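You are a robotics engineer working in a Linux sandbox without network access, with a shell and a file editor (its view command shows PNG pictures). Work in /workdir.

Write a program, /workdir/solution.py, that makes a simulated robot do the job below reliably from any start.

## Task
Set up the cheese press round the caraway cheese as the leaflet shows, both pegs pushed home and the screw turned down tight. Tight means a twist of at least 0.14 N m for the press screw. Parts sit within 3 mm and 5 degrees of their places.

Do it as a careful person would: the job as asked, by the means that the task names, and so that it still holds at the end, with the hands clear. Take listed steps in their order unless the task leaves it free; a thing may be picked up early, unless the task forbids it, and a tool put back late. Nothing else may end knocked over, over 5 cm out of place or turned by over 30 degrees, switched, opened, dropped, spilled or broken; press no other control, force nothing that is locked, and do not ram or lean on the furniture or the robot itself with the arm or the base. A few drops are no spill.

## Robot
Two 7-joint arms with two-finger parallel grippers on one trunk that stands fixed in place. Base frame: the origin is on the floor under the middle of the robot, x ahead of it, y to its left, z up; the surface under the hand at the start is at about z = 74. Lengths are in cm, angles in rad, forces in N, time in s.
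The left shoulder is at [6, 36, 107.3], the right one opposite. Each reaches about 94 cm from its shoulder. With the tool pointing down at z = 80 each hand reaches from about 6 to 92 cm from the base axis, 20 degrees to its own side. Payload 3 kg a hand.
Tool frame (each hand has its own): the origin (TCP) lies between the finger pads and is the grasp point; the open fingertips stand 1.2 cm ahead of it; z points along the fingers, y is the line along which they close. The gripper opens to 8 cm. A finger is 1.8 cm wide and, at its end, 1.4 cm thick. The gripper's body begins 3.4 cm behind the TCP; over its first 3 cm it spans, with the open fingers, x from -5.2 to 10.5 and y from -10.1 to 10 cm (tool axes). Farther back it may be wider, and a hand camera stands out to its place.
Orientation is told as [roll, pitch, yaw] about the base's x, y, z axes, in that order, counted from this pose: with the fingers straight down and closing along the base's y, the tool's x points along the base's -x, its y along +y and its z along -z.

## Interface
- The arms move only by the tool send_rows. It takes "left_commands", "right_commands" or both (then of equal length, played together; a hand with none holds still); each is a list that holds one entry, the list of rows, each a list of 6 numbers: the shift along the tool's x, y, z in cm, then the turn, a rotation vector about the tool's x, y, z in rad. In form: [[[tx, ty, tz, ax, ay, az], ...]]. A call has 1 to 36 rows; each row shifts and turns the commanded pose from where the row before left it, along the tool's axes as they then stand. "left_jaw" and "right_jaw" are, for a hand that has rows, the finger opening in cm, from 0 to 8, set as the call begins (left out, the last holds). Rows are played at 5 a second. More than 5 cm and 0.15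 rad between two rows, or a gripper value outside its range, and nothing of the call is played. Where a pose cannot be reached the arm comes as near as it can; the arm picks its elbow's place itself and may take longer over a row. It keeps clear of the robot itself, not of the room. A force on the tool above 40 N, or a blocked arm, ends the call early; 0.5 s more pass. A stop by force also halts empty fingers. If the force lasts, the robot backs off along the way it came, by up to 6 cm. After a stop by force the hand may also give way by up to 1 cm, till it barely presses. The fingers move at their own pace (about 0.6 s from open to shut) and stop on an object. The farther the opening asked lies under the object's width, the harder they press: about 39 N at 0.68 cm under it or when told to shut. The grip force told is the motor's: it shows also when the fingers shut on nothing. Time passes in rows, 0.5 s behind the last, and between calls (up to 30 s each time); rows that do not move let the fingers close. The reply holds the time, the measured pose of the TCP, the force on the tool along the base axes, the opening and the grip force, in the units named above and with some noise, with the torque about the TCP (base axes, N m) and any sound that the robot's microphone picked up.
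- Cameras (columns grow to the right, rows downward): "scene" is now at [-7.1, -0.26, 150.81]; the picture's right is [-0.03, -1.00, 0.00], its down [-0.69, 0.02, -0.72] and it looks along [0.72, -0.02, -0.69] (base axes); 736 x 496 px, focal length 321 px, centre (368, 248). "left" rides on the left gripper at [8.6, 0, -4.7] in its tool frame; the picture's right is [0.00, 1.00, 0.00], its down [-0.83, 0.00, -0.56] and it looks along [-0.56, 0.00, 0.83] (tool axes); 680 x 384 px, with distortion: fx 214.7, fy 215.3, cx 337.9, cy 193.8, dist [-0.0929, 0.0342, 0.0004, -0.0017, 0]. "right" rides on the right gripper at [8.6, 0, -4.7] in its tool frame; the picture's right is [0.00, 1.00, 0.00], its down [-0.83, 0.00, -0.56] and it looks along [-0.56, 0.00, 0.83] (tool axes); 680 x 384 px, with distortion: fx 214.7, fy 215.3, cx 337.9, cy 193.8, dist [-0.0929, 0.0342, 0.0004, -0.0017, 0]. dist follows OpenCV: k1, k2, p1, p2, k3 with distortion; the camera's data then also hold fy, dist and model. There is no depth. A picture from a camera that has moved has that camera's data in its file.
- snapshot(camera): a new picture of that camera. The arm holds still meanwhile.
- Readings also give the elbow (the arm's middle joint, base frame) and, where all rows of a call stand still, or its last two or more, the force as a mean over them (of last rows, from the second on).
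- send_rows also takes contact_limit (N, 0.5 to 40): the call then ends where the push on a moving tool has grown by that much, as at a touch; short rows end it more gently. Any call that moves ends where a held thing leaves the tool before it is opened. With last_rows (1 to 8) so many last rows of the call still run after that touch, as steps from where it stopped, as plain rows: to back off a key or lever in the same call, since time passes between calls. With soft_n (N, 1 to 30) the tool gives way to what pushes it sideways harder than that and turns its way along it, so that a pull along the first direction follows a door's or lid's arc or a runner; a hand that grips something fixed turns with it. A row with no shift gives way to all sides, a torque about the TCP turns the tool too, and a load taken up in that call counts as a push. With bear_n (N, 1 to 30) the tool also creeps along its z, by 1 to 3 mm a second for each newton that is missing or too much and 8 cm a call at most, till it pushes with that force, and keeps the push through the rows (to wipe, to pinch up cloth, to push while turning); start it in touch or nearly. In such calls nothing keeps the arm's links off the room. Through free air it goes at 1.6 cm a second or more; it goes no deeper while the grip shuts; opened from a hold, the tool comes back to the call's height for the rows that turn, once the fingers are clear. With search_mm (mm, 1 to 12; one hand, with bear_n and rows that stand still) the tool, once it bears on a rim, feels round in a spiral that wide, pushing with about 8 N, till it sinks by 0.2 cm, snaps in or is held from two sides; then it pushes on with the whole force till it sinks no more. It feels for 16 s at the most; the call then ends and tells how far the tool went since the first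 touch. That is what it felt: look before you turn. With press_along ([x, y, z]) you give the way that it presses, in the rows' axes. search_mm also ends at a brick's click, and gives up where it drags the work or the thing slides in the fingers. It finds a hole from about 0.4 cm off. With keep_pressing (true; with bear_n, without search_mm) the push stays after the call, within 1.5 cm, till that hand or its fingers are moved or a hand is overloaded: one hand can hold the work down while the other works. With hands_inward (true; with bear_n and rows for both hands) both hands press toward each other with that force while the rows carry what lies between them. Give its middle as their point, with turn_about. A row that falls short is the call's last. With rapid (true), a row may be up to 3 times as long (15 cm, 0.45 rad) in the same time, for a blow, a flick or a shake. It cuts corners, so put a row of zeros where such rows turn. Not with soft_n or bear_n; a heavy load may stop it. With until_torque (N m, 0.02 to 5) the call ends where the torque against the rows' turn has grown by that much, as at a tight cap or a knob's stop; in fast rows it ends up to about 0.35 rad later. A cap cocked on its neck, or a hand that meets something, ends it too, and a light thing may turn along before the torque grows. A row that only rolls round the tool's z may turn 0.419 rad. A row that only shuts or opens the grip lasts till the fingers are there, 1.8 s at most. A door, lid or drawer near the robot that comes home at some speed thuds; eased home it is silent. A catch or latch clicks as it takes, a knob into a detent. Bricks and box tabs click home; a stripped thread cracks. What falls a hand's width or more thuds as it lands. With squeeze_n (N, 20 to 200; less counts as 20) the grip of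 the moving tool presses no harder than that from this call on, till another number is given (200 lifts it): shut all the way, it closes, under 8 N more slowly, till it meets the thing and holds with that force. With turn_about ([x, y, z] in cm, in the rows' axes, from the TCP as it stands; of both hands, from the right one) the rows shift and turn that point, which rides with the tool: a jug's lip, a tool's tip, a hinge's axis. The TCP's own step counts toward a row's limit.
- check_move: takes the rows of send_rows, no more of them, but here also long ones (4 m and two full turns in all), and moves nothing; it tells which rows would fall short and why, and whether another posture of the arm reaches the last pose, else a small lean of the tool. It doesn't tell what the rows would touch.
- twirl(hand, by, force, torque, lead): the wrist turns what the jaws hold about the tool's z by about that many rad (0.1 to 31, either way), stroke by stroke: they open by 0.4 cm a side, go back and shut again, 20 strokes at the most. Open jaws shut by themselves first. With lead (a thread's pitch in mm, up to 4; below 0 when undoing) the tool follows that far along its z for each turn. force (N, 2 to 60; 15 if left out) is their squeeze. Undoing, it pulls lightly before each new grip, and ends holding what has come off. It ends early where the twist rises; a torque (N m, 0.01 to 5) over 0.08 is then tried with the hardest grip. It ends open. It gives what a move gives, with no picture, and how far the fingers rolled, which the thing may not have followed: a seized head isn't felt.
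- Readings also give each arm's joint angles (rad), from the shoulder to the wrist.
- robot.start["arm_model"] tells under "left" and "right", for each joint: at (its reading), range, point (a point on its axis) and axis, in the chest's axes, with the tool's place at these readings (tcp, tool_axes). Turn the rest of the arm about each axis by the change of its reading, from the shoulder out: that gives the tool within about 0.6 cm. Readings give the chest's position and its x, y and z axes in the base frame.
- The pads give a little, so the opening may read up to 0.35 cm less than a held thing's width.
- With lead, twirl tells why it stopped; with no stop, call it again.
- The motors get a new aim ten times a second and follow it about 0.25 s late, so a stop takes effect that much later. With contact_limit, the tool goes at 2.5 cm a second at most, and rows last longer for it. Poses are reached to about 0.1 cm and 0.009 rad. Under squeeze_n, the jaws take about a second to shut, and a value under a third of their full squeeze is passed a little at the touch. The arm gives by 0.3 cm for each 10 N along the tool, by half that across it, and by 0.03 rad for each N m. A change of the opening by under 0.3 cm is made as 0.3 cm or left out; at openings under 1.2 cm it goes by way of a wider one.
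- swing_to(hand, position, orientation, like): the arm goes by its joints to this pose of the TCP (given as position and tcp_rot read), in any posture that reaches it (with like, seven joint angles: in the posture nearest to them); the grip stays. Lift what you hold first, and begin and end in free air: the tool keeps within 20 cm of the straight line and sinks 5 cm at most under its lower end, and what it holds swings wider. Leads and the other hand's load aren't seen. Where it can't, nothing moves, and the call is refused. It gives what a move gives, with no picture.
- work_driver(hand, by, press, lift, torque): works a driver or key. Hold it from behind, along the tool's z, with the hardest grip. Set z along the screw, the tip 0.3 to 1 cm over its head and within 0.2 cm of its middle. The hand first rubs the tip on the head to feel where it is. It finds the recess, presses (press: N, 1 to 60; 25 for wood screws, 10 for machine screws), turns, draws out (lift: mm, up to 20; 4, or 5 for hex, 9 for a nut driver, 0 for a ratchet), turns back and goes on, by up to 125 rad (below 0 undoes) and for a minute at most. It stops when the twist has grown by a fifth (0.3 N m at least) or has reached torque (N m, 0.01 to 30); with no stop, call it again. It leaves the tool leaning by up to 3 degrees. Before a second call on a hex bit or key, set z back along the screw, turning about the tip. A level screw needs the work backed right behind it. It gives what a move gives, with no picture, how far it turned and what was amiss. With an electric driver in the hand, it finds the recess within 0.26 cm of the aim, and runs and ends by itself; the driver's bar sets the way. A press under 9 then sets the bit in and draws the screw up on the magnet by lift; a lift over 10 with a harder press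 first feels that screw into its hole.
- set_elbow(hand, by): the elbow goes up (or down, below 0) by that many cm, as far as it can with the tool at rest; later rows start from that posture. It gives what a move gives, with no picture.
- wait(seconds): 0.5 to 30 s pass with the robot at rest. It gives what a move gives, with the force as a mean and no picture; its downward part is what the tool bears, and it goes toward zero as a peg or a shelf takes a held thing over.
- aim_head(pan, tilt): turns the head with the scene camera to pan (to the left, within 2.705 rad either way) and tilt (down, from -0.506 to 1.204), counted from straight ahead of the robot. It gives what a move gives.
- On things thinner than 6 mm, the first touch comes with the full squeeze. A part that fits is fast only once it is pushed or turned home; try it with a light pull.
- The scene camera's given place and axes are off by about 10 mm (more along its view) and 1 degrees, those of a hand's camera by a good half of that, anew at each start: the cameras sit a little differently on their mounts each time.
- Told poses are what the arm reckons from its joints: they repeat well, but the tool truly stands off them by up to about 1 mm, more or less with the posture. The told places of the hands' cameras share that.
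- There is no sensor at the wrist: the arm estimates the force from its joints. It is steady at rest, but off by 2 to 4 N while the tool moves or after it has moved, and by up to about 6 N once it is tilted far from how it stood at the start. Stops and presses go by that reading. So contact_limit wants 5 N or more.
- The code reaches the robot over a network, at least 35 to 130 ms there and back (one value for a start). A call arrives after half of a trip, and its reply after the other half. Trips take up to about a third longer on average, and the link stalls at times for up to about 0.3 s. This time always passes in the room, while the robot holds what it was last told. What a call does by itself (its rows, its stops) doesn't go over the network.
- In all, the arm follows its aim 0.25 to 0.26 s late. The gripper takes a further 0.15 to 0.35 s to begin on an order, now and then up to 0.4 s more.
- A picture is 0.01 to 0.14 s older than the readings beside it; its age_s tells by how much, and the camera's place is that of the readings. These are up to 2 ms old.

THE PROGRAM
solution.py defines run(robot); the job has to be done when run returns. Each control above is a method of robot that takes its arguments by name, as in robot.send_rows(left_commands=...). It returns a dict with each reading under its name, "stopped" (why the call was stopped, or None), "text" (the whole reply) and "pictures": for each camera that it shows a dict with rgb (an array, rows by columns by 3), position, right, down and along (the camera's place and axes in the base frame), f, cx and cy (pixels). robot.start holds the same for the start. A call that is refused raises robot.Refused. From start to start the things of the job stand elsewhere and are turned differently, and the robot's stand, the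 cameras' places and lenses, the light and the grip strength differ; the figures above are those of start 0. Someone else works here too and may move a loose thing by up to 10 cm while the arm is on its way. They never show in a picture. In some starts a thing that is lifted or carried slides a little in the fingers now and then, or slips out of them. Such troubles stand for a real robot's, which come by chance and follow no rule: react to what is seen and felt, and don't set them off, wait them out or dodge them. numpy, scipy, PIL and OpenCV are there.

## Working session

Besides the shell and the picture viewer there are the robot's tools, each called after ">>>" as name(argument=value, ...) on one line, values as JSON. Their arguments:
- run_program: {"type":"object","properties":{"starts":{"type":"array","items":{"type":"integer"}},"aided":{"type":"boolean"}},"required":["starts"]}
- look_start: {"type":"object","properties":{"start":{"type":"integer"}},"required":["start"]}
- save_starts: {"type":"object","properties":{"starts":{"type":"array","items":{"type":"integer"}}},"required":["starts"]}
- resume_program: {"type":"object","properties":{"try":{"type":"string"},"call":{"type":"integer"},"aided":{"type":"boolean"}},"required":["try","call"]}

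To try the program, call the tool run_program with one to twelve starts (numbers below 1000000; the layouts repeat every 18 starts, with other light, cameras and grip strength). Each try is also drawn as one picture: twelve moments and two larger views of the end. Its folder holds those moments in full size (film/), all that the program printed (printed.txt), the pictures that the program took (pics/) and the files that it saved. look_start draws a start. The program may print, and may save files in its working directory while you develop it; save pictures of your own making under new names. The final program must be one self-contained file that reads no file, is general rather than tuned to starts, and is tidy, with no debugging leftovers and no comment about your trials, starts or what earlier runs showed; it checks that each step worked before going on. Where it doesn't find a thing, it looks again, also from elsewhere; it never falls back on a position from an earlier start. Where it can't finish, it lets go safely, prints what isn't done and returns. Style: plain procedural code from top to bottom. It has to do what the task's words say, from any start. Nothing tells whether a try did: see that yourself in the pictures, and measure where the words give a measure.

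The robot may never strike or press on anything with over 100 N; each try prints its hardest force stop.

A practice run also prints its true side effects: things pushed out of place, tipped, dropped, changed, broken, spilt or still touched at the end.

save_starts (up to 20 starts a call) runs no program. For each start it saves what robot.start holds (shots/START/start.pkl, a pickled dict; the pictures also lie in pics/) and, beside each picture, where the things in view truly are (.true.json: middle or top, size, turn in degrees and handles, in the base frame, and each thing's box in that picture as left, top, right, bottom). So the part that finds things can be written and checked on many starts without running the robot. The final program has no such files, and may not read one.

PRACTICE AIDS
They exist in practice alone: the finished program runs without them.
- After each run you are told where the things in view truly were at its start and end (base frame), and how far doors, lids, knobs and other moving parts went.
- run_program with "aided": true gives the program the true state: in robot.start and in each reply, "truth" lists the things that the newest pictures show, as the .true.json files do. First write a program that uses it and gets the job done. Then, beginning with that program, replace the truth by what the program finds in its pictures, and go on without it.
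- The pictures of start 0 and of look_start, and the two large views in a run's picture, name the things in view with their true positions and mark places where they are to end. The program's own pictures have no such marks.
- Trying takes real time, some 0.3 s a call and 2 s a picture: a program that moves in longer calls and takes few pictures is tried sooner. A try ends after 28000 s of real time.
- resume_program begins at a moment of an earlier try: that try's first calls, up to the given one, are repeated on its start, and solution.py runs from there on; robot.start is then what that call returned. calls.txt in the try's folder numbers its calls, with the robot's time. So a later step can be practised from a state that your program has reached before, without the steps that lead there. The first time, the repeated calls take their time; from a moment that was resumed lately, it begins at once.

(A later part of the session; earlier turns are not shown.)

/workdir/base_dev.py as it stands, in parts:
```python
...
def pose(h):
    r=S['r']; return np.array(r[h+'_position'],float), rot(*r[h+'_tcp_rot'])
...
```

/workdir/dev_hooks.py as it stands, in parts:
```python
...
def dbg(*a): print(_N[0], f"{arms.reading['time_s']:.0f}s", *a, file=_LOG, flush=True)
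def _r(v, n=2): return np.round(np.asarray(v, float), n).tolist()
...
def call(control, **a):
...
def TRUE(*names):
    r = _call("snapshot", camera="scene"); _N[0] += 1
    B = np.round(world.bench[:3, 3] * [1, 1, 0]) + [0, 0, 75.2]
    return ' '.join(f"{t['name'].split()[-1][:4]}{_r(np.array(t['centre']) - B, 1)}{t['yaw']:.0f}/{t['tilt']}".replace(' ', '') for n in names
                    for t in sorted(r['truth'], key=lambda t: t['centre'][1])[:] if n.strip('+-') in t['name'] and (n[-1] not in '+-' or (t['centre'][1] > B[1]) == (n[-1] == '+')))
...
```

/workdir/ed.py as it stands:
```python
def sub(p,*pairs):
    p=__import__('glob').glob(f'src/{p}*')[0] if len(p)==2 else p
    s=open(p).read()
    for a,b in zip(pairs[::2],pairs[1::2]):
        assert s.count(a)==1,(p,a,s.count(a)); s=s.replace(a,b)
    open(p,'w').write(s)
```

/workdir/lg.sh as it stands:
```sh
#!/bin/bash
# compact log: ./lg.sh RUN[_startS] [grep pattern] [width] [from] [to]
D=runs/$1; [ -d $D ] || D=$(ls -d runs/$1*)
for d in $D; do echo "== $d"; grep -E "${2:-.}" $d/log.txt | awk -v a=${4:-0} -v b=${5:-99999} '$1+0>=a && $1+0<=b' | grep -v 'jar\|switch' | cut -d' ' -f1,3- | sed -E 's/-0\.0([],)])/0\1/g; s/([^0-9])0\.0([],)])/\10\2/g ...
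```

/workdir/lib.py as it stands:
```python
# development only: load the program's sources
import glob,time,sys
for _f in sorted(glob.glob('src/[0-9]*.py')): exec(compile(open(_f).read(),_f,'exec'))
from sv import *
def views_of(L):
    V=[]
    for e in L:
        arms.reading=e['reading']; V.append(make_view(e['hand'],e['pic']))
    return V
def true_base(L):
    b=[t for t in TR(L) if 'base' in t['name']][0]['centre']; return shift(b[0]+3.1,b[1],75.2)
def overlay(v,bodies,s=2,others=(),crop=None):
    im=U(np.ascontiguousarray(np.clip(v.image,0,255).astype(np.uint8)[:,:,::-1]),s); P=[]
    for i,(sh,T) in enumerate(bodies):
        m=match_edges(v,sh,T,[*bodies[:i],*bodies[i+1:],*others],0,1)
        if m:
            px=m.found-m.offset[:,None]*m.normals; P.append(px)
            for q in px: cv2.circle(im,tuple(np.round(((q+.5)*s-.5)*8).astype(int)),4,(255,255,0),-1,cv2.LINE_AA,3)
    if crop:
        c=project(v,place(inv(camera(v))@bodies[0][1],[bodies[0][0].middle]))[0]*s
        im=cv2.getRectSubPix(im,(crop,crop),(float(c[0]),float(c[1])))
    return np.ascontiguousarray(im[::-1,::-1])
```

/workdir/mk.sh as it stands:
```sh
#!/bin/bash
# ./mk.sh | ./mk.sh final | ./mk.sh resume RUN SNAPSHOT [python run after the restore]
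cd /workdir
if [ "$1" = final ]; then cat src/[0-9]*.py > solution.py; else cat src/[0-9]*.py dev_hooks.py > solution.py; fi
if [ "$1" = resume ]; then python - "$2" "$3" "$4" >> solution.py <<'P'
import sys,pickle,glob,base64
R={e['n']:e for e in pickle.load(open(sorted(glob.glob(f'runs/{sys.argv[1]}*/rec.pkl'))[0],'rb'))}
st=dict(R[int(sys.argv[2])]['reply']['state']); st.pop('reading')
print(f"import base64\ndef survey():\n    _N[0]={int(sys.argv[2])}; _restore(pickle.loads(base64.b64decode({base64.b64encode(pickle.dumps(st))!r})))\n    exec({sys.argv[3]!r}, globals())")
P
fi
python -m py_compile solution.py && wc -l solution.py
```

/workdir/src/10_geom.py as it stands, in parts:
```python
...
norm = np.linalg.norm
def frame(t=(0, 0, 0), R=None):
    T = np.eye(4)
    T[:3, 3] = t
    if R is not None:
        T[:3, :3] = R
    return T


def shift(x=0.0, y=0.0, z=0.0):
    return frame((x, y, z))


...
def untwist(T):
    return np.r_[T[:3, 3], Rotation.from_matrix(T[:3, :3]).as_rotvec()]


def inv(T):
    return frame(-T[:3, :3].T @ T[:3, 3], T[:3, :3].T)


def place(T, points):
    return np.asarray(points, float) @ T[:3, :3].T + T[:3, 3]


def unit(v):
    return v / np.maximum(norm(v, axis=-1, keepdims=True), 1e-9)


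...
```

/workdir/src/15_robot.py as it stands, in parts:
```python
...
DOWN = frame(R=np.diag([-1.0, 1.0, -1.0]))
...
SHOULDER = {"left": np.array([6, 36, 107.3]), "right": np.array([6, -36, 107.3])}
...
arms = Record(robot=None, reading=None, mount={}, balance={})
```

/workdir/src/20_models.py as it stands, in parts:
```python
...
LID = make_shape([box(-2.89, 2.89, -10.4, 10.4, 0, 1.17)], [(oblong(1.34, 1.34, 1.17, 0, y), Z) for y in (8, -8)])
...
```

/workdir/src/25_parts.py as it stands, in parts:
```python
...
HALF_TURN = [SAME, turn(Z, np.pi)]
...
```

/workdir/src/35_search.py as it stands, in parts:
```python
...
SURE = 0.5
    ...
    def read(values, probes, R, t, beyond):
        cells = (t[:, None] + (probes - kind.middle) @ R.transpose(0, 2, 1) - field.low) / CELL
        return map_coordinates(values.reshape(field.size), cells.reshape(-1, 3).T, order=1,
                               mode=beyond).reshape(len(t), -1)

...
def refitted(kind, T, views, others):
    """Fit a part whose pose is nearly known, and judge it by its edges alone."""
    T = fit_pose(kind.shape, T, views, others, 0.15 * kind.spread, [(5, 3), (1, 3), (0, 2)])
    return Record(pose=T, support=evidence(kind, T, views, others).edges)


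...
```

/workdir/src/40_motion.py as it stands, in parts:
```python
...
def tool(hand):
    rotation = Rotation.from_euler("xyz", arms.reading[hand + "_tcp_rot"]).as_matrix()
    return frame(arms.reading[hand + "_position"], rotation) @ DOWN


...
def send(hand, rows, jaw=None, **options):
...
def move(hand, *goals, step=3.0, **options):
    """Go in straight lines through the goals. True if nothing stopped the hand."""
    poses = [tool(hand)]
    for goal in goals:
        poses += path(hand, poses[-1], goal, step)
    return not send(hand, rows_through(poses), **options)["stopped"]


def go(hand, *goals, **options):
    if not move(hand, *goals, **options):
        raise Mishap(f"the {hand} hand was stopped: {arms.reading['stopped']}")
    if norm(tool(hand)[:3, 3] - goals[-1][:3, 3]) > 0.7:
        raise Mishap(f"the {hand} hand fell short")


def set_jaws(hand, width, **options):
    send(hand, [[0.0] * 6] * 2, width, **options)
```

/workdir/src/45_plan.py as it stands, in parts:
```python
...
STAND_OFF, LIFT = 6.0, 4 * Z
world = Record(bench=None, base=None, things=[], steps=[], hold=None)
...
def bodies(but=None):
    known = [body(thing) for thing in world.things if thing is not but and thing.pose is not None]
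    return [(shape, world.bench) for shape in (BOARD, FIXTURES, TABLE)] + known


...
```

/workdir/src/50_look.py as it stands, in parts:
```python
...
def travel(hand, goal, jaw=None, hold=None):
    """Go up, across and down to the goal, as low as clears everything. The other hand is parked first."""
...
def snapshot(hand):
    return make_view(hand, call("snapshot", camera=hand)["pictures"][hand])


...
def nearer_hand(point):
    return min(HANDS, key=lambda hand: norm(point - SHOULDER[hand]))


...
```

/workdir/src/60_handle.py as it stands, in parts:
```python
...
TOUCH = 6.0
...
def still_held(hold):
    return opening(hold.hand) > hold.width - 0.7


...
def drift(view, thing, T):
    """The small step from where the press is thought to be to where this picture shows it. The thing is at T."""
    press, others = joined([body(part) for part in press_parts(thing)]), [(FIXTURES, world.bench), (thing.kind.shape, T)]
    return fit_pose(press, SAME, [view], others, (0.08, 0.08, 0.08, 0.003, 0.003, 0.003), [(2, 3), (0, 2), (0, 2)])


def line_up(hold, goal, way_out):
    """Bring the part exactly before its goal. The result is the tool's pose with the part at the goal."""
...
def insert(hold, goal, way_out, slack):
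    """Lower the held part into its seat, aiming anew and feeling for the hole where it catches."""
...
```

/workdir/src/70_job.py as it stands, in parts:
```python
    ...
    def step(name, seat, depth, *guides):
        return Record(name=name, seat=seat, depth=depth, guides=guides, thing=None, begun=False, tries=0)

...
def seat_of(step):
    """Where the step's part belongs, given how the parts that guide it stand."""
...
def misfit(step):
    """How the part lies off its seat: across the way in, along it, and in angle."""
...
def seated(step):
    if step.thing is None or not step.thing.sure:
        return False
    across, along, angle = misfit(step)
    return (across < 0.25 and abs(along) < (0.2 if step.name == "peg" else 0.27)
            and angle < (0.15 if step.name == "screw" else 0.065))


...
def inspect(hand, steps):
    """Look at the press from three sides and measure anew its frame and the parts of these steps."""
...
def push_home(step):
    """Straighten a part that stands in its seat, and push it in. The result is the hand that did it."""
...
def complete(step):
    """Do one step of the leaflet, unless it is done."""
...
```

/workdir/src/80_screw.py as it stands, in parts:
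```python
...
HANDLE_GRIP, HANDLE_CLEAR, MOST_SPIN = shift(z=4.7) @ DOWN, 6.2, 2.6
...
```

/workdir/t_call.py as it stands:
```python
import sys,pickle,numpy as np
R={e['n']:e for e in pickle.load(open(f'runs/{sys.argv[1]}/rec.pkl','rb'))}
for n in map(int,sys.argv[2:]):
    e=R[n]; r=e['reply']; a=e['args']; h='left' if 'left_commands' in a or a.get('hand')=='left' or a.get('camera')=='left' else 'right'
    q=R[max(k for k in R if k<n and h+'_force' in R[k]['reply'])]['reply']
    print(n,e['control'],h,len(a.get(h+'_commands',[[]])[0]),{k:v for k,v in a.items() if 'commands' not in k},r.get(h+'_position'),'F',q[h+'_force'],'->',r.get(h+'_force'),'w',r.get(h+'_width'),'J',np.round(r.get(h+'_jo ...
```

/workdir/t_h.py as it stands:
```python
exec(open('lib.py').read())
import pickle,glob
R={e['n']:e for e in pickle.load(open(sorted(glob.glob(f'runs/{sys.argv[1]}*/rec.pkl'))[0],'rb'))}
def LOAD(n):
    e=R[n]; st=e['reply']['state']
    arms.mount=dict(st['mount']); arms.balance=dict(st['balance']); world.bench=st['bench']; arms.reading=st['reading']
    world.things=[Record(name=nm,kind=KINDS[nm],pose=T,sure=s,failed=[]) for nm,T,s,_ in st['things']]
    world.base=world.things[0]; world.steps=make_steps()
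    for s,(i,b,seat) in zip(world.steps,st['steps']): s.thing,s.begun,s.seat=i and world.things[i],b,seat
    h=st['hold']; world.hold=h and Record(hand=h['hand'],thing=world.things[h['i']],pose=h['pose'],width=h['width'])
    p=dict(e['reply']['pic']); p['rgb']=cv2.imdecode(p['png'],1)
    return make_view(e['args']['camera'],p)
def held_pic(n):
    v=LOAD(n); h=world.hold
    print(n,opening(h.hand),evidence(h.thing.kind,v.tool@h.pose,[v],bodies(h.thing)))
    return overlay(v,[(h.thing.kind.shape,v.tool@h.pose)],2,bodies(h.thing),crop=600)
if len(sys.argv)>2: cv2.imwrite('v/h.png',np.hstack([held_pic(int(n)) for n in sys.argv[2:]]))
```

```bash
cd /workdir && export OMP_NUM_THREADS=1 OPENBLAS_NUM_THREADS=1 && python - <<'E'
from ed import sub
sub('60','''    move(hand, T @ shift(z=-3.5), T, step=0.5, contact_limit=TOUCH)
''','''    if not move(hand, T @ shift(z=-3.5), T, step=0.5, contact_limit=TOUCH):
        move(hand, T, step=0.25, contact_limit=TOUCH)  # the force reading can set off a stop by itself
''')
sub('70','''    hold, world.hold = world.hold, None
    if hold and still_held(hold):''','''    hold, world.hold = world.hold, None
    call("wait", seconds=1.5)
    if hold and still_held(hold):''')
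sub('80','''    options = [seat_of(step) @ S @ HANDLE_GRIP for S in HALF_TURN]''','''    options = [world.bench @ step.seat @ S @ HANDLE_GRIP for S in HALF_TURN]''',
'''    """Grip the handle and bear down on it: otherwise the posts rock, and that shakes the pegs out."""''','''    """Grip the handle and bear down on it: otherwise the posts rock, and that shakes the pegs out.

    The arm gives outward under that load, which would shove the press, so it draws inward as much."""''',
'''    send(hand, [[0, 0, depth / 3, 0, 0, 0]] * 3)
    return spin
''','''    bear(hand, depth)
    return spin
''','''def take_handle(''','''def bear(hand, depth):
    T = tool(hand)
    way = 0.2 * unit((SHOULDER[hand] - T[:3, 3]) * [1, 1, 0]) - Z
    send(hand, [[*(depth / 4 * way @ T[:3, :3]), 0, 0, 0]] * 4)


def take_handle(''','''        send(hand, [[0, 0, -0.1, 0, 0, 0]] * 5)
''','''        bear(hand, -0.5)
''')
E
cat > t_lid.py <<'E'
import sys
ims=[]
for rn in ('026_start3','026_start11'):
    sys.argv=['',rn]; exec(open('t_h.py').read())
    S=[n for n in R if R[n]['control']=='snapshot'][-3:]; V=[LOAD(n) for n in S]
    print([(t['name'],t['centre'],t['yaw'],t['tilt']) for t in R[S[-1]]['reply']['truth'] if 'pressing' in t['name']])
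    st=world.steps[5]; r=refitted(st.thing.kind,seat_of(st),V,bodies(st.thing)); print(untwist(inv(seat_of(st))@r.pose).round(2),r.support)
    ims.append(np.hstack([overlay(v,[(LID,r.pose)],2,bodies(st.thing),crop=520)[80:440] for v in V]))
cv2.imwrite('v/h.png',np.vstack(ims))
E
python t_lid.py
```

```text
[('pressing board', [65.3, 11.0, 85.6], -90.0, 0)]
[-0.4   0.05  0.46 -0.01  0.04 -0.01] 0.5784189851016335
[('pressing board', [65.1, 10.9, 85.6], -91.0, 0)]
[ 0.08 -0.01 -0.02 -0.    0.04 -0.01] 0.8829099963839114
```

View /workdir/v/h.png

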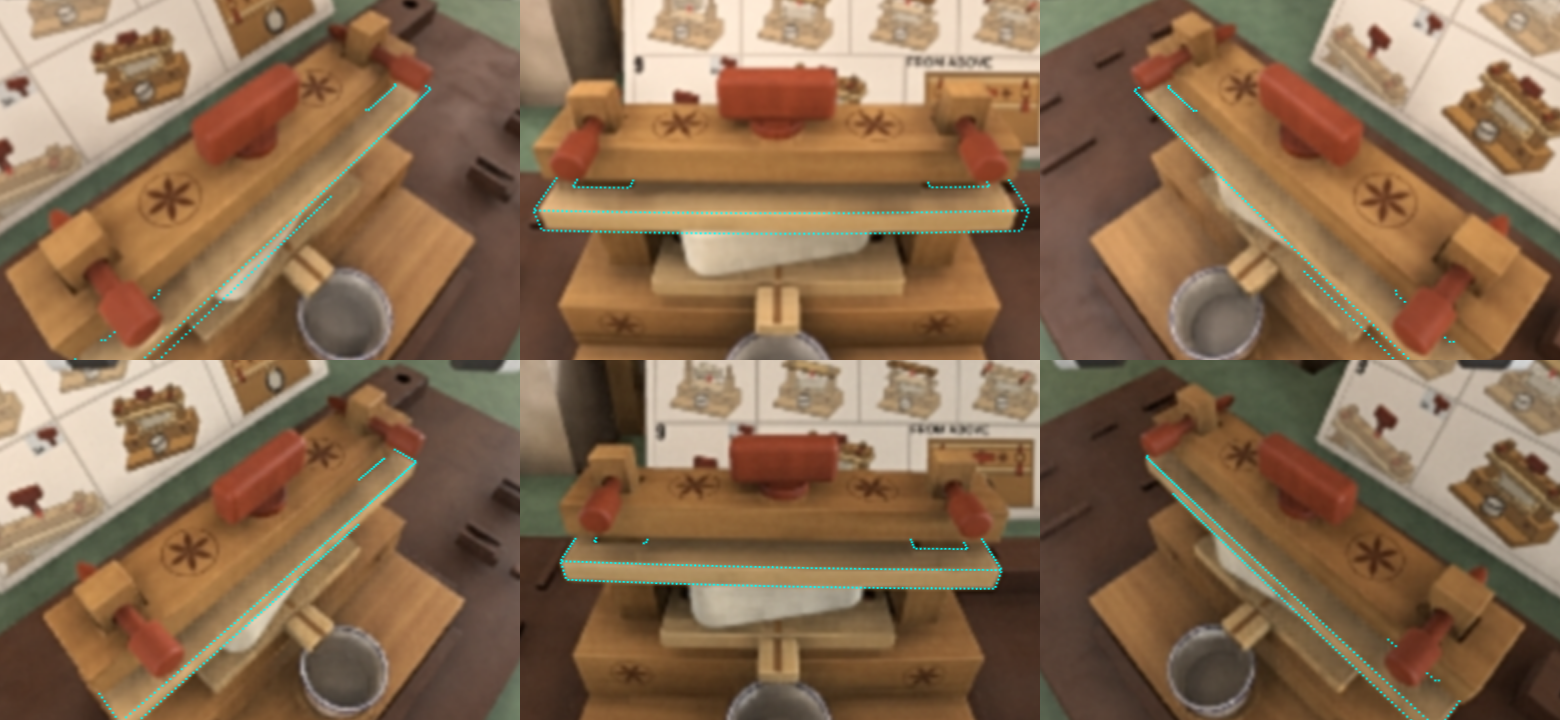

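```bash
cd /workdir && export OMP_NUM_THREADS=1 OPENBLAS_NUM_THREADS=1 && python - <<'E'
from ed import sub
sub('70','''    """Look at the press from three sides and measure anew its frame and the parts of these steps."""
''','''    """Look at the press from three sides and measure anew its frame and the parts of these steps. The rest ride along."""
    in_seats = {step: inv(seat_of(step)) @ step.thing.pose for step in world.steps if step.begun}
''','''            thing.pose, thing.sure = best.pose, best.support > 0.9 * SURE
''','''            thing.pose, thing.sure = best.pose, best.support > 0.9 * SURE
        elif step.begun:
            step.thing.pose = seat_of(step) @ in_seats[step]
''')
sub('80','''            inspect(hand, world.steps)''','''            inspect(hand, [other for other in world.steps if other.name != "pressing board"])''')
E
./lg.sh 026_start13 'inspect scr|wind|drift' 100 320 345; ./lg.sh 026_start3 'inspect scr|wind|drift' 100 270 295
```

```text
== runs/026_start13
328 drift [.02,.01,.07] [-.001,-.002,.002]
337 inspect scr[.01,-.0,.0]
340 drift [-.03,-.05,-.02] [.001,-.002,0]
== runs/026_start3
275 drift [-.02,0,.01] [.003,-.001,-.002]
285 inspect scr[.03,-.01,.01]
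288 drift [.16,-.05,.09] [-.002,.001,.002]
```

```bash
cd /workdir && ./mk.sh resume 026_start13 337 "pass"
```

```text
1604 solution.py
```

>>> resume_program(try="026_start13", call=337, aided=true)

```text
start 13: the program ran to its end; ended at 868 s after 146 calls; force stops 0; side effects: none; picture: runs/027_start13/film.png
truly, at the start (base frame, cm): whey cup middle [70.0, -18.0, 76.7], turned -90.0 degrees; drain board middle [61.4, 34.5, 76.6], turned -90.0 degrees; press post middle [78.0, -5.5, 81.7], turned -90.0 degrees; press post middle [78.0, -12.0, 81.7], turned -90.0 degrees; caraway cheese middle [70.0, -8.0, 76.9], turned -90.0 degrees; pressing board middle [78.5, 34.5, 76.6], turned -90.0 degrees; press crossbar middle [71.0, 34.5, 76.9], turned -90.0 degrees; press peg middle [60.5, -6.0, 76.8], turned -90.0 degrees; press peg middle [60.5, -13.0, 76.8], turned -90.0 degrees; press screw middle [75.5, -26.0, 75.3], turned -64.0 degrees; cheese press base middle [66.9, 11.0, 78.2], turned -90.0 degrees; dark work board middle [69.0, 11.0, 75.9], turned -90.0 degrees
truly, at the end (base frame, cm): whey cup middle [63.4, 11.1, 78.3], turned -171.0 degrees; drain board middle [69.0, 11.0, 81.0], turned -90.0 degrees; press post middle [70.1, 18.9, 84.3], turned -90.0 degrees; press post middle [69.9, 2.9, 84.3], turned -90.0 degrees; caraway cheese middle [70.0, 10.9, 83.3], turned -90.0 degrees; pressing board middle [70.0, 11.0, 85.6], turned -91.0 degrees; press crossbar middle [70.0, 11.0, 87.9], turned -91.0 degrees; press peg middle [69.5, 19.0, 89.2], turned -89.0 degrees; press peg middle [69.3, 2.9, 89.2], turned -91.0 degrees; press screw middle [70.0, 11.0, 88.8], turned 89.0 degrees
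truly, parts that move: work kitchen light switch turns from 0 (shut) to 14 (open) degrees: 14 at the start, 14 to 14 on the way, 14 at the end; hall light switch turns from 0 (shut) to 14 (open) degrees: 14 at the start, 14 to 14 on the way, 14 at the end
The press is set up and tight.
```

```bash
cd /workdir && export OMP_NUM_THREADS=1 OPENBLAS_NUM_THREADS=1 && ./lg.sh 027 'inspect|wind|leave|PLAN' 260; ./lg.sh 026 'inspect peg|inspect che|hole' 90 | awk '/==/{printf "\n%s",$2} /inspect/{printf " %s%s",$3,$4} /hole/{n++}' | cut -c1-260; for r in runs/026*; do grep -c ' hole ' $r/log.txt; done | xargs
```

```text
== runs/027_start13
346 inspect scr[.03,-.02,.01]
426 wind left 13 -.01 .51
432 inspect peg[.01,.14,.01] peg[.04,.17,.02] scr[.03,.04,.01]
472 leave -.062
480 inspect cup[.09,.09,.01] dra[.04,.11,.01] pos[.08,.05,.0] pos[.06,.03,.01] che[.07,.07,.01] cro[.05,.06,.01] peg[.07,.15,.01] peg[.07,.13,.01] scr[.04,.0,.01]

runs/026_start10 che[.15,.11,.02] che[.08,.09,.02] peg[.05,-.09,.01] peg[.05,-.05,.0] peg[.07,.04,.0]peg[.14,1.99,.02] peg[.14,1.75,.03] peg[.12,1.7,.02] peg[.13,1.62,.02] peg[.06,.87,.01] peg[.03,.7,.02] peg[.07,.01,.0]
runs/026_start11 che[.04,.05,.02] peg[.07,-.03,.01] peg[.06,-.09,.01] peg[.03,.14,.01]peg[.09,.22,.03] peg[.09,.07,.02]
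runs/026_start13 che[.18,.09,.01] che[.09,.1,.01] peg[.04,-.06,.01] peg[.1,-.07,.0] peg[.1,-.01,.04]peg[.06,.08,.01]
runs/026_start14 che[.18,.03,.01] che[.08,.08,.02] peg[.04,-.07,.01] peg[.06,-.04,.01] peg[.03,.06,.02]peg[.02,.08,.02]
runs/026_start15 che[.22,.12,.02] che[.0,.13,.02] peg[.03,-.04,.01] peg[.09,-.09,.01] peg[.09,.18,.01]peg?[.11,.21,.01] peg[.02,.26,.01] peg[.03,-.06,.01]
runs/026_start25 che[.03,.06,.01] peg[.07,-.02,.01] peg[.04,-.08,.01] peg[.06,.09,.05]peg[.07,.13,.03]
runs/026_start3 che[.06,.13,.01] peg[.08,-.07,.01] peg[.01,-.07,.0] peg[.05,.09,.0]peg[.01,.18,.01]
runs/026_start8 che[.06,.07,.02] peg[.07,-.01,.01] peg[.08,-.05,.01] peg[.03,.06,.04]peg[.06,.04,.03]
12 12 12 12 12 12 12 12
```

```bash
cd /workdir && ./lg.sh 026_start10 . 140 320 500 | grep -v 'drift\|PLAN\|picked' | head -60; python - <<'E'
import pickle,numpy as np
R=pickle.load(open('/workdir/runs/026_start10/rec.pkl','rb'))
for e in R:
    if 329<=e['n']<=410 and 'until_torque' in e['args']:
        r=e['reply']; print(e['n'],r['left_position'],r['left_force'],r['left_wrist_torque'],r['left_width'],(r['stopped'] or '')[:20])
E
```

```text
== runs/026_start10
322 truth press peg [-.52,7.86,14.02] (-89.0,90)
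322 truth press peg [-2.12,-8.04,13.92] (-91.0,95)
322 truth press screw [.08,-.04,14.82] (90.0,0)
327 inspect scr[.01,-.03,.01]
408 wind left 13 .01 .5
410 truth pressing board [.08,-.14,10.42] (89.0,0)
410 truth press peg [-2.32,-8.14,13.92] (-90.0,95)
410 truth press screw [.08,-.14,13.72] (119.0,0)
414 inspect peg[.07,.04,.0] peg[.14,1.99,.02] scr[.02,.02,.01]
420 stop row 3 (right hand)
420 push short 1.68 [-1.68,0,.04] [0,1.0,0]
428 inspect peg[.14,1.75,.03]
433 stop row 5 (right hand)
433 push short 1.29 [-1.29,.05,.27] [0,-1.0,3.0]
441 inspect peg[.12,1.7,.02]
446 stop row 5 (right hand)
446 push short 1.26 [-1.27,.01,.24] [1.0,0,2.0]
450 truth press peg [-1.92,-8.14,13.92] (-92.0,94)
454 inspect peg[.13,1.62,.02]
459 stop row 5 (right hand)
459 push short .9 [-.9,.02,.12] [1.0,0,0]
463 truth press peg [-1.22,-8.14,14.02] (-91.0,94)
467 inspect peg[.06,.87,.01]
472 stop row 3 (right hand)
472 push short .76 [-.76,.02,.1] [1.0,1.0,3.0]
476 truth press peg [-1.02,-8.14,14.02] (-91.0,94)
480 inspect peg[.03,.7,.02]
485 stop row 4 (right hand)
485 push short -.12 [.12,.06,.15] [2.0,1.0,0]
493 inspect peg[.07,.01,.0]
334 [75.14, 1.04, 91.94] [-0.7, 2.1, 5.8] [-0.08, 0.33, 0.1] 1.34 
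340 [75.13, 0.89, 91.83] [0.0, -1.1, 4.7] [-0.23, 0.1, 0.06] 1.37 
346 [75.24, 1.05, 91.77] [-1.1, 1.8, 7.0] [-0.2, 0.1, 0.13] 1.34 
352 [75.21, 0.96, 91.72] [1.3, 0.5, 7.0] [-0.12, 0.05, 0.01] 1.34 
358 [75.14, 0.94, 91.61] [0.5, 1.3, 6.1] [-0.33, 0.11, 0.11] 1.34 
364 [75.08, 1.0, 91.43] [-0.8, 3.3, 5.6] [-0.15, 0.18, 0.01] 1.4 
370 [75.14, 0.96, 91.42] [-1.5, 2.6, 6.5] [-0.22, 0.1, 0.09] 1.34 
376 [75.15, 1.01, 91.28] [-0.6, 1.6, 5.8] [-0.07, 0.15, -0.02] 1.4 
382 [75.18, 0.93, 91.21] [0.4, 1.1, 6.4] [-0.34, 0.1, -0.02] 1.34 
388 [75.16, 0.96, 91.09] [1.3, -1.2, 5.7] [-0.02, -0.02, -0.04] 1.34 
394 [75.09, 1.01, 91.02] [-1.4, 3.0, 8.8] [-0.09, 0.2, 0.04] 1.34 
400 [75.13, 0.95, 90.96] [1.3, 1.2, 6.6] [-0.01, 0.42, 0.01] 1.34 
406 [75.17, 0.96, 90.8] [-1.5, 4.0, 7.4] [-0.22, 0.15, -0.13] 1.4 
```

```bash
cd /workdir && ./lg.sh 026_start10 . 140 262 323 | grep -v 'picked\|hole' | head -40; python t_call.py 026_start10 317 318 319 320 321 323 324| cut -c1-210
```

```text
== runs/026_start10
265 truth press peg [-5.42,-8.14,13.82] (-89.0,89)
265 held .81 [-.03,.01,.01,0,-.01,0]
265 drift [-.04,-.04,.06] [-.003,-.002,-.002]
269 truth press peg [-4.22,-8.14,13.92] (-90.0,91)
271 truth press peg [-3.72,-8.04,14.12] (-90.0,91)
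273 truth press peg [-3.12,-8.14,14.02] (-90.0,91)
275 truth press peg [-2.52,-8.04,14.02] (-90.0,91)
277 truth press peg [-1.92,-8.14,14.02] (-90.0,91)
282 truth press peg [-.32,-8.04,14.02] (-90.0,90)
287 inspect peg[.05,-.05,.0]
287 PLAN screw [('right',2.0,5.0,3),('right',4.7,5.0,50)]
289 confirm [.74,1.0] [.14,.19,.02,-.02,0,0]
293 truth press screw [-.72,-37.94,4.12] (38.0,103)
293 held .75 [.19,0,-.27,0,.03,0]
296 truth press screw [-24.12,-7.84,1.92] (-150.0,100)
296 held .72 [.02,0,-.02,0,0,0]
296 drift [0,0,0] [0,0,0]
297 stop row 10 (right hand)
297 push short .22 [.01,.03,.22] [0,0,-1.0]
301 truth press screw [-24.12,-7.74,.12] (-150.0,103)
307 found screw [-24.11,-7.73,.11] [-.49,.84,-.25]
307 PLAN screw [('right',4.8,5.0,50)]
309 confirm [.83,1.0] [-.01,0,-.01,-.02,0,0]
313 truth press screw [-24.12,-7.74,4.02] (-150.0,103)
313 held .77 [-.08,0,.04,0,-.03,0]
317 truth press screw [-.02,-.04,16.82] (90.0,2)
317 held .83 [-.11,0,.01,0,.04,0]
317 drift [-.01,-.02,.08] [0,0,.001]
318 push short .02 [.06,-.01,.02] [1.0,0,1.0]
322 truth press peg [-.52,7.86,14.02] (-89.0,90)
322 truth press peg [-2.12,-8.04,13.92] (-91.0,95)
322 truth press screw [.08,-.04,14.82] (90.0,0)
317 snapshot right 0 {'camera': 'right'} None F [1.0, -1.2, -1.2] -> None w None J [] 
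318 send_rows right 10 {'contact_limit': 6.0} [74.16, 0.96, 91.64] F [1.0, -1.2, -1.2] -> [1.0, -0.4, 1.3] w 4.94 J [0.6, 0.7, -0.2, 1.6, -1.4, 0.3, 1.8] 
319 send_rows right 2 {'right_jaw': 6.640000000000001} [74.15, 0.99, 91.45] F [1.0, -0.4, 1.3] -> [1.0, 0.7, -1.5] w 6.64 J [0.6, 0.7, -0.2, 1.6, -1.4, 0.3, 1.8] 
320 send_rows right 13 {'contact_limit': 10} [69.57, 0.93, 95.19] F [1.0, 0.7, -1.5] -> [1.5, 1.3, -1.3] w 6.64 J [0.7, 0.5, -0.2, 1.8, -1.5, 0.3, 1.9] 
321 send_rows right 10 {'right_jaw': 8.0} [71.78, 3.37, 100.86] F [1.5, 1.3, -1.3] -> [1.6, -1.4, -0.6] w 7.99 J [0.4, 0.8, 0.2, 1.1, -0.3, 1.3, 1.5] 
323 send_rows right 7 {'right_jaw': 8.0} [67.75, 1.12, 99.36] F [1.6, -1.4, -0.6] -> [0.2, -0.2, -1.5] w 7.99 J [0.3, 0.5, 0.3, 1.7, -0.6, 0.7, 0.9] 
324 snapshot right 0 {'camera': 'right'} None F [0.2, -0.2, -1.5] -> None w None J [] 
```

```bash
cd /workdir && python - <<'E'
import pickle,numpy as np,glob
for rn in sorted(glob.glob('runs/026*')):
    R=pickle.load(open(rn+'/rec.pkl','rb')); L=[l.split() for l in open(rn+'/log.txt')]
    a=[int(l[0]) for l in L if l[2:4]==['PLAN','screw']][0]; b=[int(l[0]) for l in L if l[2]=='inspect' and l[3].startswith('scr')][0]
    B=[np.array(t['centre'])+[3.1,0,0] for e in R if e['control']=='snapshot' for t in e['reply']['truth'] if 'base' in t['name']][0]
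    o=[];last=None
    for e in R:
        if a-3<=e['n']<=b and e['control']=='snapshot':
            p={('L' if t['centre'][1]>B[1] else 'R'):round(t['centre'][0]-B[0],1) for t in e['reply']['truth'] if 'peg' in t['name']}
            if p and (p!=last or 'start10' in rn): o.append(f"{e['n']}:"+''.join(k+str(v) for k,v in sorted(p.items())))
            last=p or last
    print(rn[9:],[l[2:] for l in L if l[2:4]==['PLAN','screw']][-1][-1],' '.join(o))
E
ls runs/026_start10/film; grep -E '^(28[3-9]|31[4-9]|32[0-2]) ' runs/026_start10/calls.txt | cut -c1-60 | xargs
```

```text
start10 50)] 285:L-0.3R-0.3 287:L-0.3R-0.3 289:L-0.3R-0.3 293:L-0.3R-0.3 296:L-0.3R-0.3 301:L-0.3R-0.3 303:L-0.3R-0.3 305:L-0.3R-0.3 307:L-0.3R-0.3 309:L-0.3R-0.3 313:L-0.3R-0.3 317:L-0.3R-0.3 322:L-0.5R-2.1 324:L-0.5R-2.1 327:L-0.5R-2.1
start11 50)] 244:L-0.3R-0.3 283:L-0.5R-0.8
start13 50)] 292:L-0.3R-0.3 333:L-0.4R-0.4
start14 60)] 280:L-0.3R-0.3 382:L-0.5R-0.3
start15 50)] 287:L-0.3R-0.3 326:L-0.6R-0.5
start25 50)] 276:L-0.3R-0.3 317:L-0.6R-0.5
start3 50)] 239:L-0.3R-0.3 280:L-0.4R-0.5
start8 10)] 294:L-0.3R-0.3
00_0s.png
01_37s.png
02_99s.png
03_131s.png
04_185s.png
05_269s.png
06_376s.png
07_523s.png
08_730s.png
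09_888s.png
10_1044s.png
11_1199s.png
283 540.9 s send_rows 284 542.0 s set_elbow 285 542.1 s snapshot 286 544.1 s send_rows 287 544.2 s snapshot 288 559.6 s send_rows 289 559.7 s snapshot 314 617.8 s send_rows 315 622.8 s send_rows 316 624.0 s send_rows 317 624.1 s snapshot 318 627.1 s send_rows 319 628.6 s send_rows 320 631.8 s send_rows 321 634.4 s send_rows 322 634.5 s snapshot
```

```bash
cd /workdir && cat > x1.txt <<'E'
h=world.hold; st=world.steps[-1]; goal=seat_of(st); W=lambda tag:dbg(tag,_r(tool(h.hand)[:3,3]),_r(arms.reading[h.hand+'_force'],0),TRUE('peg','crossbar','screw','base'))
goal=min((goal@S for S in HALF_TURN),key=lambda G:norm(G-tool(h.hand)@h.pose))
T=line_up(h,goal,2.1*Z); W('above')
for z in (1.2,.8,.5,.3,.1,-.1,-.25):
    move(h.hand,shift(z=z)@T,step=.25); W(z)
set_jaws(h.hand,6.64); W('open')
move(h.hand,tool(h.hand)@shift(z=-2),step=.5); W('back2')
move(h.hand,tool(h.hand)@shift(z=-4),step=.5); W('back6')
raise SystemExit
E
./mk.sh resume 026_start10 317 "$(cat x1.txt)"
```

```text
1604 solution.py
```

>>> resume_program(try="026_start10", call=317, aided=true)

```text
start 10: the program ran to its end; ended at 638 s after 22 calls; force stops 0; side effects: none; picture: runs/028_start10/film.png
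truly, at the start (base frame, cm): whey cup middle [82.9, -36.4, 75.5], turned 54.0 degrees; drain board middle [66.4, 24.5, 76.6], turned -90.0 degrees; press post middle [83.0, -15.5, 81.7], turned -90.0 degrees; press post middle [83.0, -22.0, 81.7], turned -90.0 degrees; caraway cheese middle [75.0, -18.0, 76.9], turned -90.0 degrees; pressing board middle [83.5, 24.5, 76.6], turned -90.0 degrees; press crossbar middle [76.0, 24.5, 76.9], turned -90.0 degrees; press peg middle [65.5, -16.0, 76.8], turned -90.0 degrees; press peg middle [65.5, -23.0, 76.8], turned -90.0 degrees; press screw middle [74.4, -37.0, 75.3], turned 38.0 degrees; cheese press base middle [71.9, 1.0, 78.2], turned -90.0 degrees; dark work board middle [74.0, 1.0, 75.9], turned -90.0 degrees
truly, at the end (base frame, cm): whey cup middle [68.4, 1.1, 78.3], turned -16.0 degrees; drain board middle [74.0, 1.0, 81.0], turned -90.0 degrees; press post middle [75.0, 9.0, 84.3], turned -90.0 degrees; press post middle [75.0, -7.1, 84.3], turned -90.0 degrees; caraway cheese middle [75.1, 1.0, 83.3], turned -90.0 degrees; pressing board middle [75.0, 0.9, 85.6], turned 90.0 degrees; press crossbar middle [74.9, 1.0, 87.9], turned -90.0 degrees; press peg middle [74.4, 8.9, 89.2], turned -90.0 degrees; press peg middle [74.5, -7.0, 89.2], turned -90.0 degrees; press screw middle [74.9, 1.0, 90.0], turned 90.0 degrees; cheese press base middle [71.9, 1.0, 78.2], turned -90.0 degrees; dark work board middle [74.0, 1.0, 75.9], turned -90.0 degrees; cheese press leaflet middle [99.8, -13.7, 87.3], turned -91.0 degrees
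truly, parts that move: work kitchen light switch turns from 0 (shut) to 14 (open) degrees: 14 at the start, 14 to 14 on the way, 14 at the end; hall light switch turns from 0 (shut) to 14 (open) degrees: 14 at the start, 14 to 14 on the way, 14 at the end
```

```bash
cd /workdir && ./lg.sh 028 'peg\[' 220
```

```text
== runs/028_start10
319 above [74.14,1.08,93.71] [1.0,-1.0,-1.0] peg[-.3,-8.0,14.0]-90/90 peg[-.3,7.9,14.0]-90/90 cros[.1,0,12.7]-90/0 scre[0,.0,16.8]90/2 base[-3.1,0,3.0]-90/0
321 1.2 [74.17,.9,92.92] [1.0,0,-1.0] peg[-.3,-8.0,14.0]-90/90 peg[-.3,7.9,14.0]-90/90 cros[.1,0,12.7]-90/0 scre[0,-.1,16.0]90/2 base[-3.1,0,3.0]-90/0
323 .8 [74.19,.98,92.42] [1.0,0,-2.0] peg[-.4,-8.0,14.0]-90/91 peg[-.4,7.9,14.0]-90/91 cros[0,.0,12.7]-90/1 scre[0,.0,15.5]90/2 base[-3.1,0,3.0]-90/0
325 .5 [74.12,1.05,92.16] [2.0,0,-3.0] peg[-.4,-8.0,14.0]-90/91 peg[-.4,7.9,14.0]-90/91 cros[0,.0,12.7]-90/0 scre[0,.0,15.3]90/1 base[-3.1,0,3.0]-90/0
327 .3 [74.17,1.0,92.02] [2.0,0,-2.0] peg[-.4,-8.0,14.0]-90/91 peg[-.5,7.9,14.0]-90/91 cros[0,.0,12.7]-90/1 scre[0,.0,15.1]90/2 base[-3.1,0,3.0]-90/0
329 .1 [74.1,.97,91.75] [2.0,-2.0,-2.0] peg[-.6,-8.0,14.1]-90/88 peg[-.5,7.9,14.0]-89/88 cros[-.1,0,12.8]-90/2 scre[0,.0,14.8]90/2 base[-3.1,0,3.0]-90/0
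331 -.1 [74.16,1.07,91.72] [2.0,-2.0,1.0] peg[-.5,-8.0,14.1]-90/89 peg[-.5,8.0,14.0]-90/89 cros[0,.0,12.8]-90/1 scre[0,.0,14.8]90/2 base[-3.1,0,3.0]-90/0
333 -.25 [74.14,1.03,91.67] [2.0,-2.0,6.0] peg[-.5,-8.0,14.0]-90/89 peg[-.5,7.9,14.0]-90/89 cros[0,.0,12.7]-90/1 scre[0,.0,14.8]90/1 base[-3.1,0,3.0]-90/0
335 open [74.11,1.03,91.67] [2.0,-1.0,-1.0] peg[-.5,-8.0,14.0]-90/90 peg[-.6,7.9,14.0]-90/90 cros[-.1,0,12.7]-90/0 scre[-.1,0,14.8]90/0 base[-3.1,0,3.0]-90/0
337 back2 [72.59,.97,92.59] [1.0,-1.0,-2.0] peg[-.5,-8.0,14.0]-90/90 peg[-.6,7.9,14.0]-90/90 cros[-.1,0,12.7]-90/0 scre[-.1,0,14.8]90/0 base[-3.1,0,3.0]-90/0
339 back6 [69.66,.91,95.22] [2.0,0,-2.0] peg[-.5,-8.0,14.0]-90/90 peg[-.6,7.9,14.0]-90/90 cros[-.1,0,12.7]-90/0 scre[-.1,0,14.8]90/0 base[-3.1,0,3.0]-90/0
```

```bash
cd /workdir && export OMP_NUM_THREADS=1 OPENBLAS_NUM_THREADS=1 && python - <<'E'
from ed import sub
sub('60','def insert(hold, goal, way_out, slack):','def insert(hold, goal, way_out):','if short > slack and attempt','if short > 0.25 and attempt','if short <= slack:','if short <= 0.25:')
sub('70','''    else:
        insert(hold, carry.goal, carry.way_out, 0.9 if step.name == "screw" and carry.final else 0.25)
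''','''    elif step.name == "screw" and carry.final:  # it drops the last bit: held in its thread, it would prise the frame
        insert(hold, shift(z=0.7) @ carry.goal, way_out - 0.7 * Z)
    else:
        insert(hold, carry.goal, carry.way_out)
''','''def carry_over(step):''','''def nudge_peg(step):
    """Push a peg that is in its hole home, with the side of the shut fingers. The result is the hand that did it."""
    seat = seat_of(step)
    hand, out = nearer_hand(seat[:3, 3]), frame((misfit(step)[1] + 1.2) * seat[:3, 2])
    home = frame(place(seat, 6.8 * Z) + 0.3 * Z, world.base.pose[:3, :3]) @ DOWN
    travel(hand, shift(z=STAND_OFF) @ out @ home, 0)
    home = drift(snapshot(hand), step.thing, step.thing.pose) @ home
    go(hand, out @ home, step=0.5, contact_limit=10)
    go(hand, home, out @ home, step=0.2)
    return hand


def carry_over(step):''','''    if seated(step) and (step.name != "cheese" or misfit(step)[0] < 0.11 + 0.04 * step.tries):
        return True
''','''    across, along, _ = misfit(step)
    if seated(step) and {"cheese": across, "peg": along}.get(step.name, 0) < 0.11 + 0.04 * step.tries:
        return True
''','''    hand = push_home(step) if in_seat else carry_over(step)
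''','''    hand = (carry_over if not in_seat else nudge_peg if step.name == "peg" else push_home)(step)
''','"peg": (0.5, 0.15)','"peg": (0.6, 0.25)','''    mishaps, lost = 0, False
''','''    mishaps, lost, step.tries = 0, False, 0
''',''', begun=False, tries=0)''',''', begun=False)''')
sub('80','''    for peg in pegs:
        complete(peg)
    return tight''','''    for peg in pegs:
        if not seated(peg):
            complete(peg)
    return tight''')
E
./mk.sh resume 026_start10 414 "world.steps[-1].seat=world.steps[-1].seat; inspect('left',world.steps[7:9]); complete(world.steps[8]); dbg(TRUE('peg','crossbar','base')); raise SystemExit"
```

```text
1620 solution.py
```

>>> resume_program(try="026_start10", call=414, aided=true)

```text
start 10: the program ran to its end; ended at 840 s after 20 calls; force stops 0; side effects: none; picture: runs/029_start10/film.png
truly, at the start (base frame, cm): whey cup middle [82.9, -36.4, 75.5], turned 54.0 degrees; drain board middle [66.4, 24.5, 76.6], turned -90.0 degrees; press post middle [83.0, -15.5, 81.7], turned -90.0 degrees; press post middle [83.0, -22.0, 81.7], turned -90.0 degrees; caraway cheese middle [75.0, -18.0, 76.9], turned -90.0 degrees; pressing board middle [83.5, 24.5, 76.6], turned -90.0 degrees; press crossbar middle [76.0, 24.5, 76.9], turned -90.0 degrees; press peg middle [65.5, -16.0, 76.8], turned -90.0 degrees; press peg middle [65.5, -23.0, 76.8], turned -90.0 degrees; press screw middle [74.4, -37.0, 75.3], turned 38.0 degrees; cheese press base middle [71.9, 1.0, 78.2], turned -90.0 degrees; dark work board middle [74.0, 1.0, 75.9], turned -90.0 degrees
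truly, at the end (base frame, cm): whey cup middle [68.4, 1.1, 78.3], turned -16.0 degrees; drain board middle [74.1, 1.0, 81.0], turned -90.0 degrees; press post middle [75.1, 8.9, 84.3], turned -90.0 degrees; press post middle [75.1, -7.1, 84.3], turned -90.0 degrees; caraway cheese middle [75.1, 0.9, 83.3], turned -90.0 degrees; pressing board middle [75.1, 0.9, 85.6], turned 89.0 degrees; press crossbar middle [75.2, 0.9, 87.9], turned -90.0 degrees; press peg middle [74.6, 8.8, 89.2], turned -89.0 degrees; press peg middle [74.7, -7.1, 89.2], turned -90.0 degrees; press screw middle [75.2, 0.9, 88.9], turned 119.0 degrees; cheese press base middle [72.0, 1.0, 78.2], turned -90.0 degrees; dark work board middle [74.0, 1.0, 75.9], turned -90.0 degrees; cheese press leaflet middle [99.8, -13.7, 87.3], turned -91.0 degrees
```

```bash
cd /workdir && ./lg.sh 029 'peg|RECO|Err|stop' 220 | grep -v truth;  ./mk.sh resume 026_start10 309 "pass"
```

```text
== runs/029_start10
420 inspect peg[.1,.07,.0] peg[.1,1.99,.03]
433 inspect peg[.08,-.02,.01]
434 peg[-.3,-8.1,14.0]-90/90 peg[-.4,7.8,14.0]-89/90 cros[.2,-.1,12.7]-90/0 base[-3.0,0,3.0]-90/0
 exec("world.steps[-1].seat=world.steps[-1].seat; inspect('left',world.steps[7:9]); complete(world.steps[8]); dbg(TRUE('peg','crossbar','base')); raise SystemExit",globals())
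1620 solution.py
```

>>> resume_program(try="026_start10", call=309, aided=true)

```text
start 10: the program ran to its end; ended at 915 s after 168 calls; force stops 0; side effects: none; picture: runs/030_start10/film.png
truly, at the start (base frame, cm): whey cup middle [82.9, -36.4, 75.5], turned 54.0 degrees; drain board middle [66.4, 24.5, 76.6], turned -90.0 degrees; press post middle [83.0, -15.5, 81.7], turned -90.0 degrees; press post middle [83.0, -22.0, 81.7], turned -90.0 degrees; caraway cheese middle [75.0, -18.0, 76.9], turned -90.0 degrees; pressing board middle [83.5, 24.5, 76.6], turned -90.0 degrees; press crossbar middle [76.0, 24.5, 76.9], turned -90.0 degrees; press peg middle [65.5, -16.0, 76.8], turned -90.0 degrees; press peg middle [65.5, -23.0, 76.8], turned -90.0 degrees; press screw middle [74.4, -37.0, 75.3], turned 38.0 degrees; cheese press base middle [71.9, 1.0, 78.2], turned -90.0 degrees; dark work board middle [74.0, 1.0, 75.9], turned -90.0 degrees
truly, at the end (base frame, cm): whey cup middle [68.4, 1.1, 78.3], turned -16.0 degrees; drain board middle [74.0, 1.0, 81.0], turned -90.0 degrees; press post middle [75.1, 9.0, 84.3], turned -91.0 degrees; press post middle [74.9, -7.0, 84.3], turned -90.0 degrees; caraway cheese middle [75.1, 0.9, 83.3], turned -90.0 degrees; pressing board middle [75.0, 0.9, 85.6], turned 89.0 degrees; press crossbar middle [75.0, 1.0, 87.9], turned -91.0 degrees; press peg middle [74.7, 9.0, 89.2], turned -91.0 degrees; press peg middle [74.4, -7.0, 89.2], turned -93.0 degrees; press screw middle [75.0, 1.0, 88.8], turned 89.0 degrees
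truly, parts that move: work kitchen light switch turns from 0 (shut) to 14 (open) degrees: 14 at the start, 14 to 14 on the way, 14 at the end; hall light switch turns from 0 (shut) to 14 (open) degrees: 14 at the start, 14 to 14 on the way, 14 at the end
cheese: there is no way to grip the cheese
The press is set up and tight.
```

```bash
cd /workdir && ./lg.sh 030 . 200 | grep -v 'truth.*\(cup\|post\|cheese\|board\)' | tail -32
```

```text
== runs/030_start10
309 PLAN cheese None
309 RECOVER there is no way to grip the cheese
317 inspect che[.07,.08,.01]
317 PLAN screw [('right',4.9,5.0,50)]
320 confirm [.79,1.0] [-.01,.02,-.04,-.02,0,0]
322 picked 4.94 5.0 [-.02,.04,-.04,.01,0,0]
324 truth press screw [-24.22,-7.74,4.02] (-150.0,103)
324 held .78 [-.03,.01,.07,0,-.02,0]
328 truth press screw [.08,-.14,16.82] (90.0,1)
328 held .79 [-.1,0,.03,0,.02,0]
328 drift [.03,-.03,.1] [.002,.003,0]
329 push short -.22 [.01,.12,-.22] [1.0,-1.0,-1.0]
333 truth press screw [.08,-.04,14.82] (91.0,0)
338 inspect scr[.03,-.06,.0]
341 drift [0,.01,-.05] [0,-.001,.002]
419 wind left 13 .05 .5
421 truth press peg [-.62,-8.04,14.02] (-92.0,90)
421 truth press screw [-.02,-.04,13.72] (119.0,0)
426 inspect peg[.06,.01,.01] peg[.05,.1,.03] scr[.02,.05,.01]
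428 drift [.02,-.01,-.02] [-.001,.001,-.001]
465 leave -.042
469 truth press screw [-.02,-.04,13.62] (89.0,0)
473 inspect cup[.1,.11,.01] dra[.11,.06,.01] pos[.03,.06,.01] pos[.06,.02,.01] che[.07,.08,.0] cro[.08,.06,.01] peg[.03,-.02,.01] peg[.12,.07,.04] scr[.02,.05,.0]
477 end 543 s real
```

```bash
cd /workdir && ./mk.sh && grep -c "def survey" solution.py
```

```text
1616 solution.py
1
```

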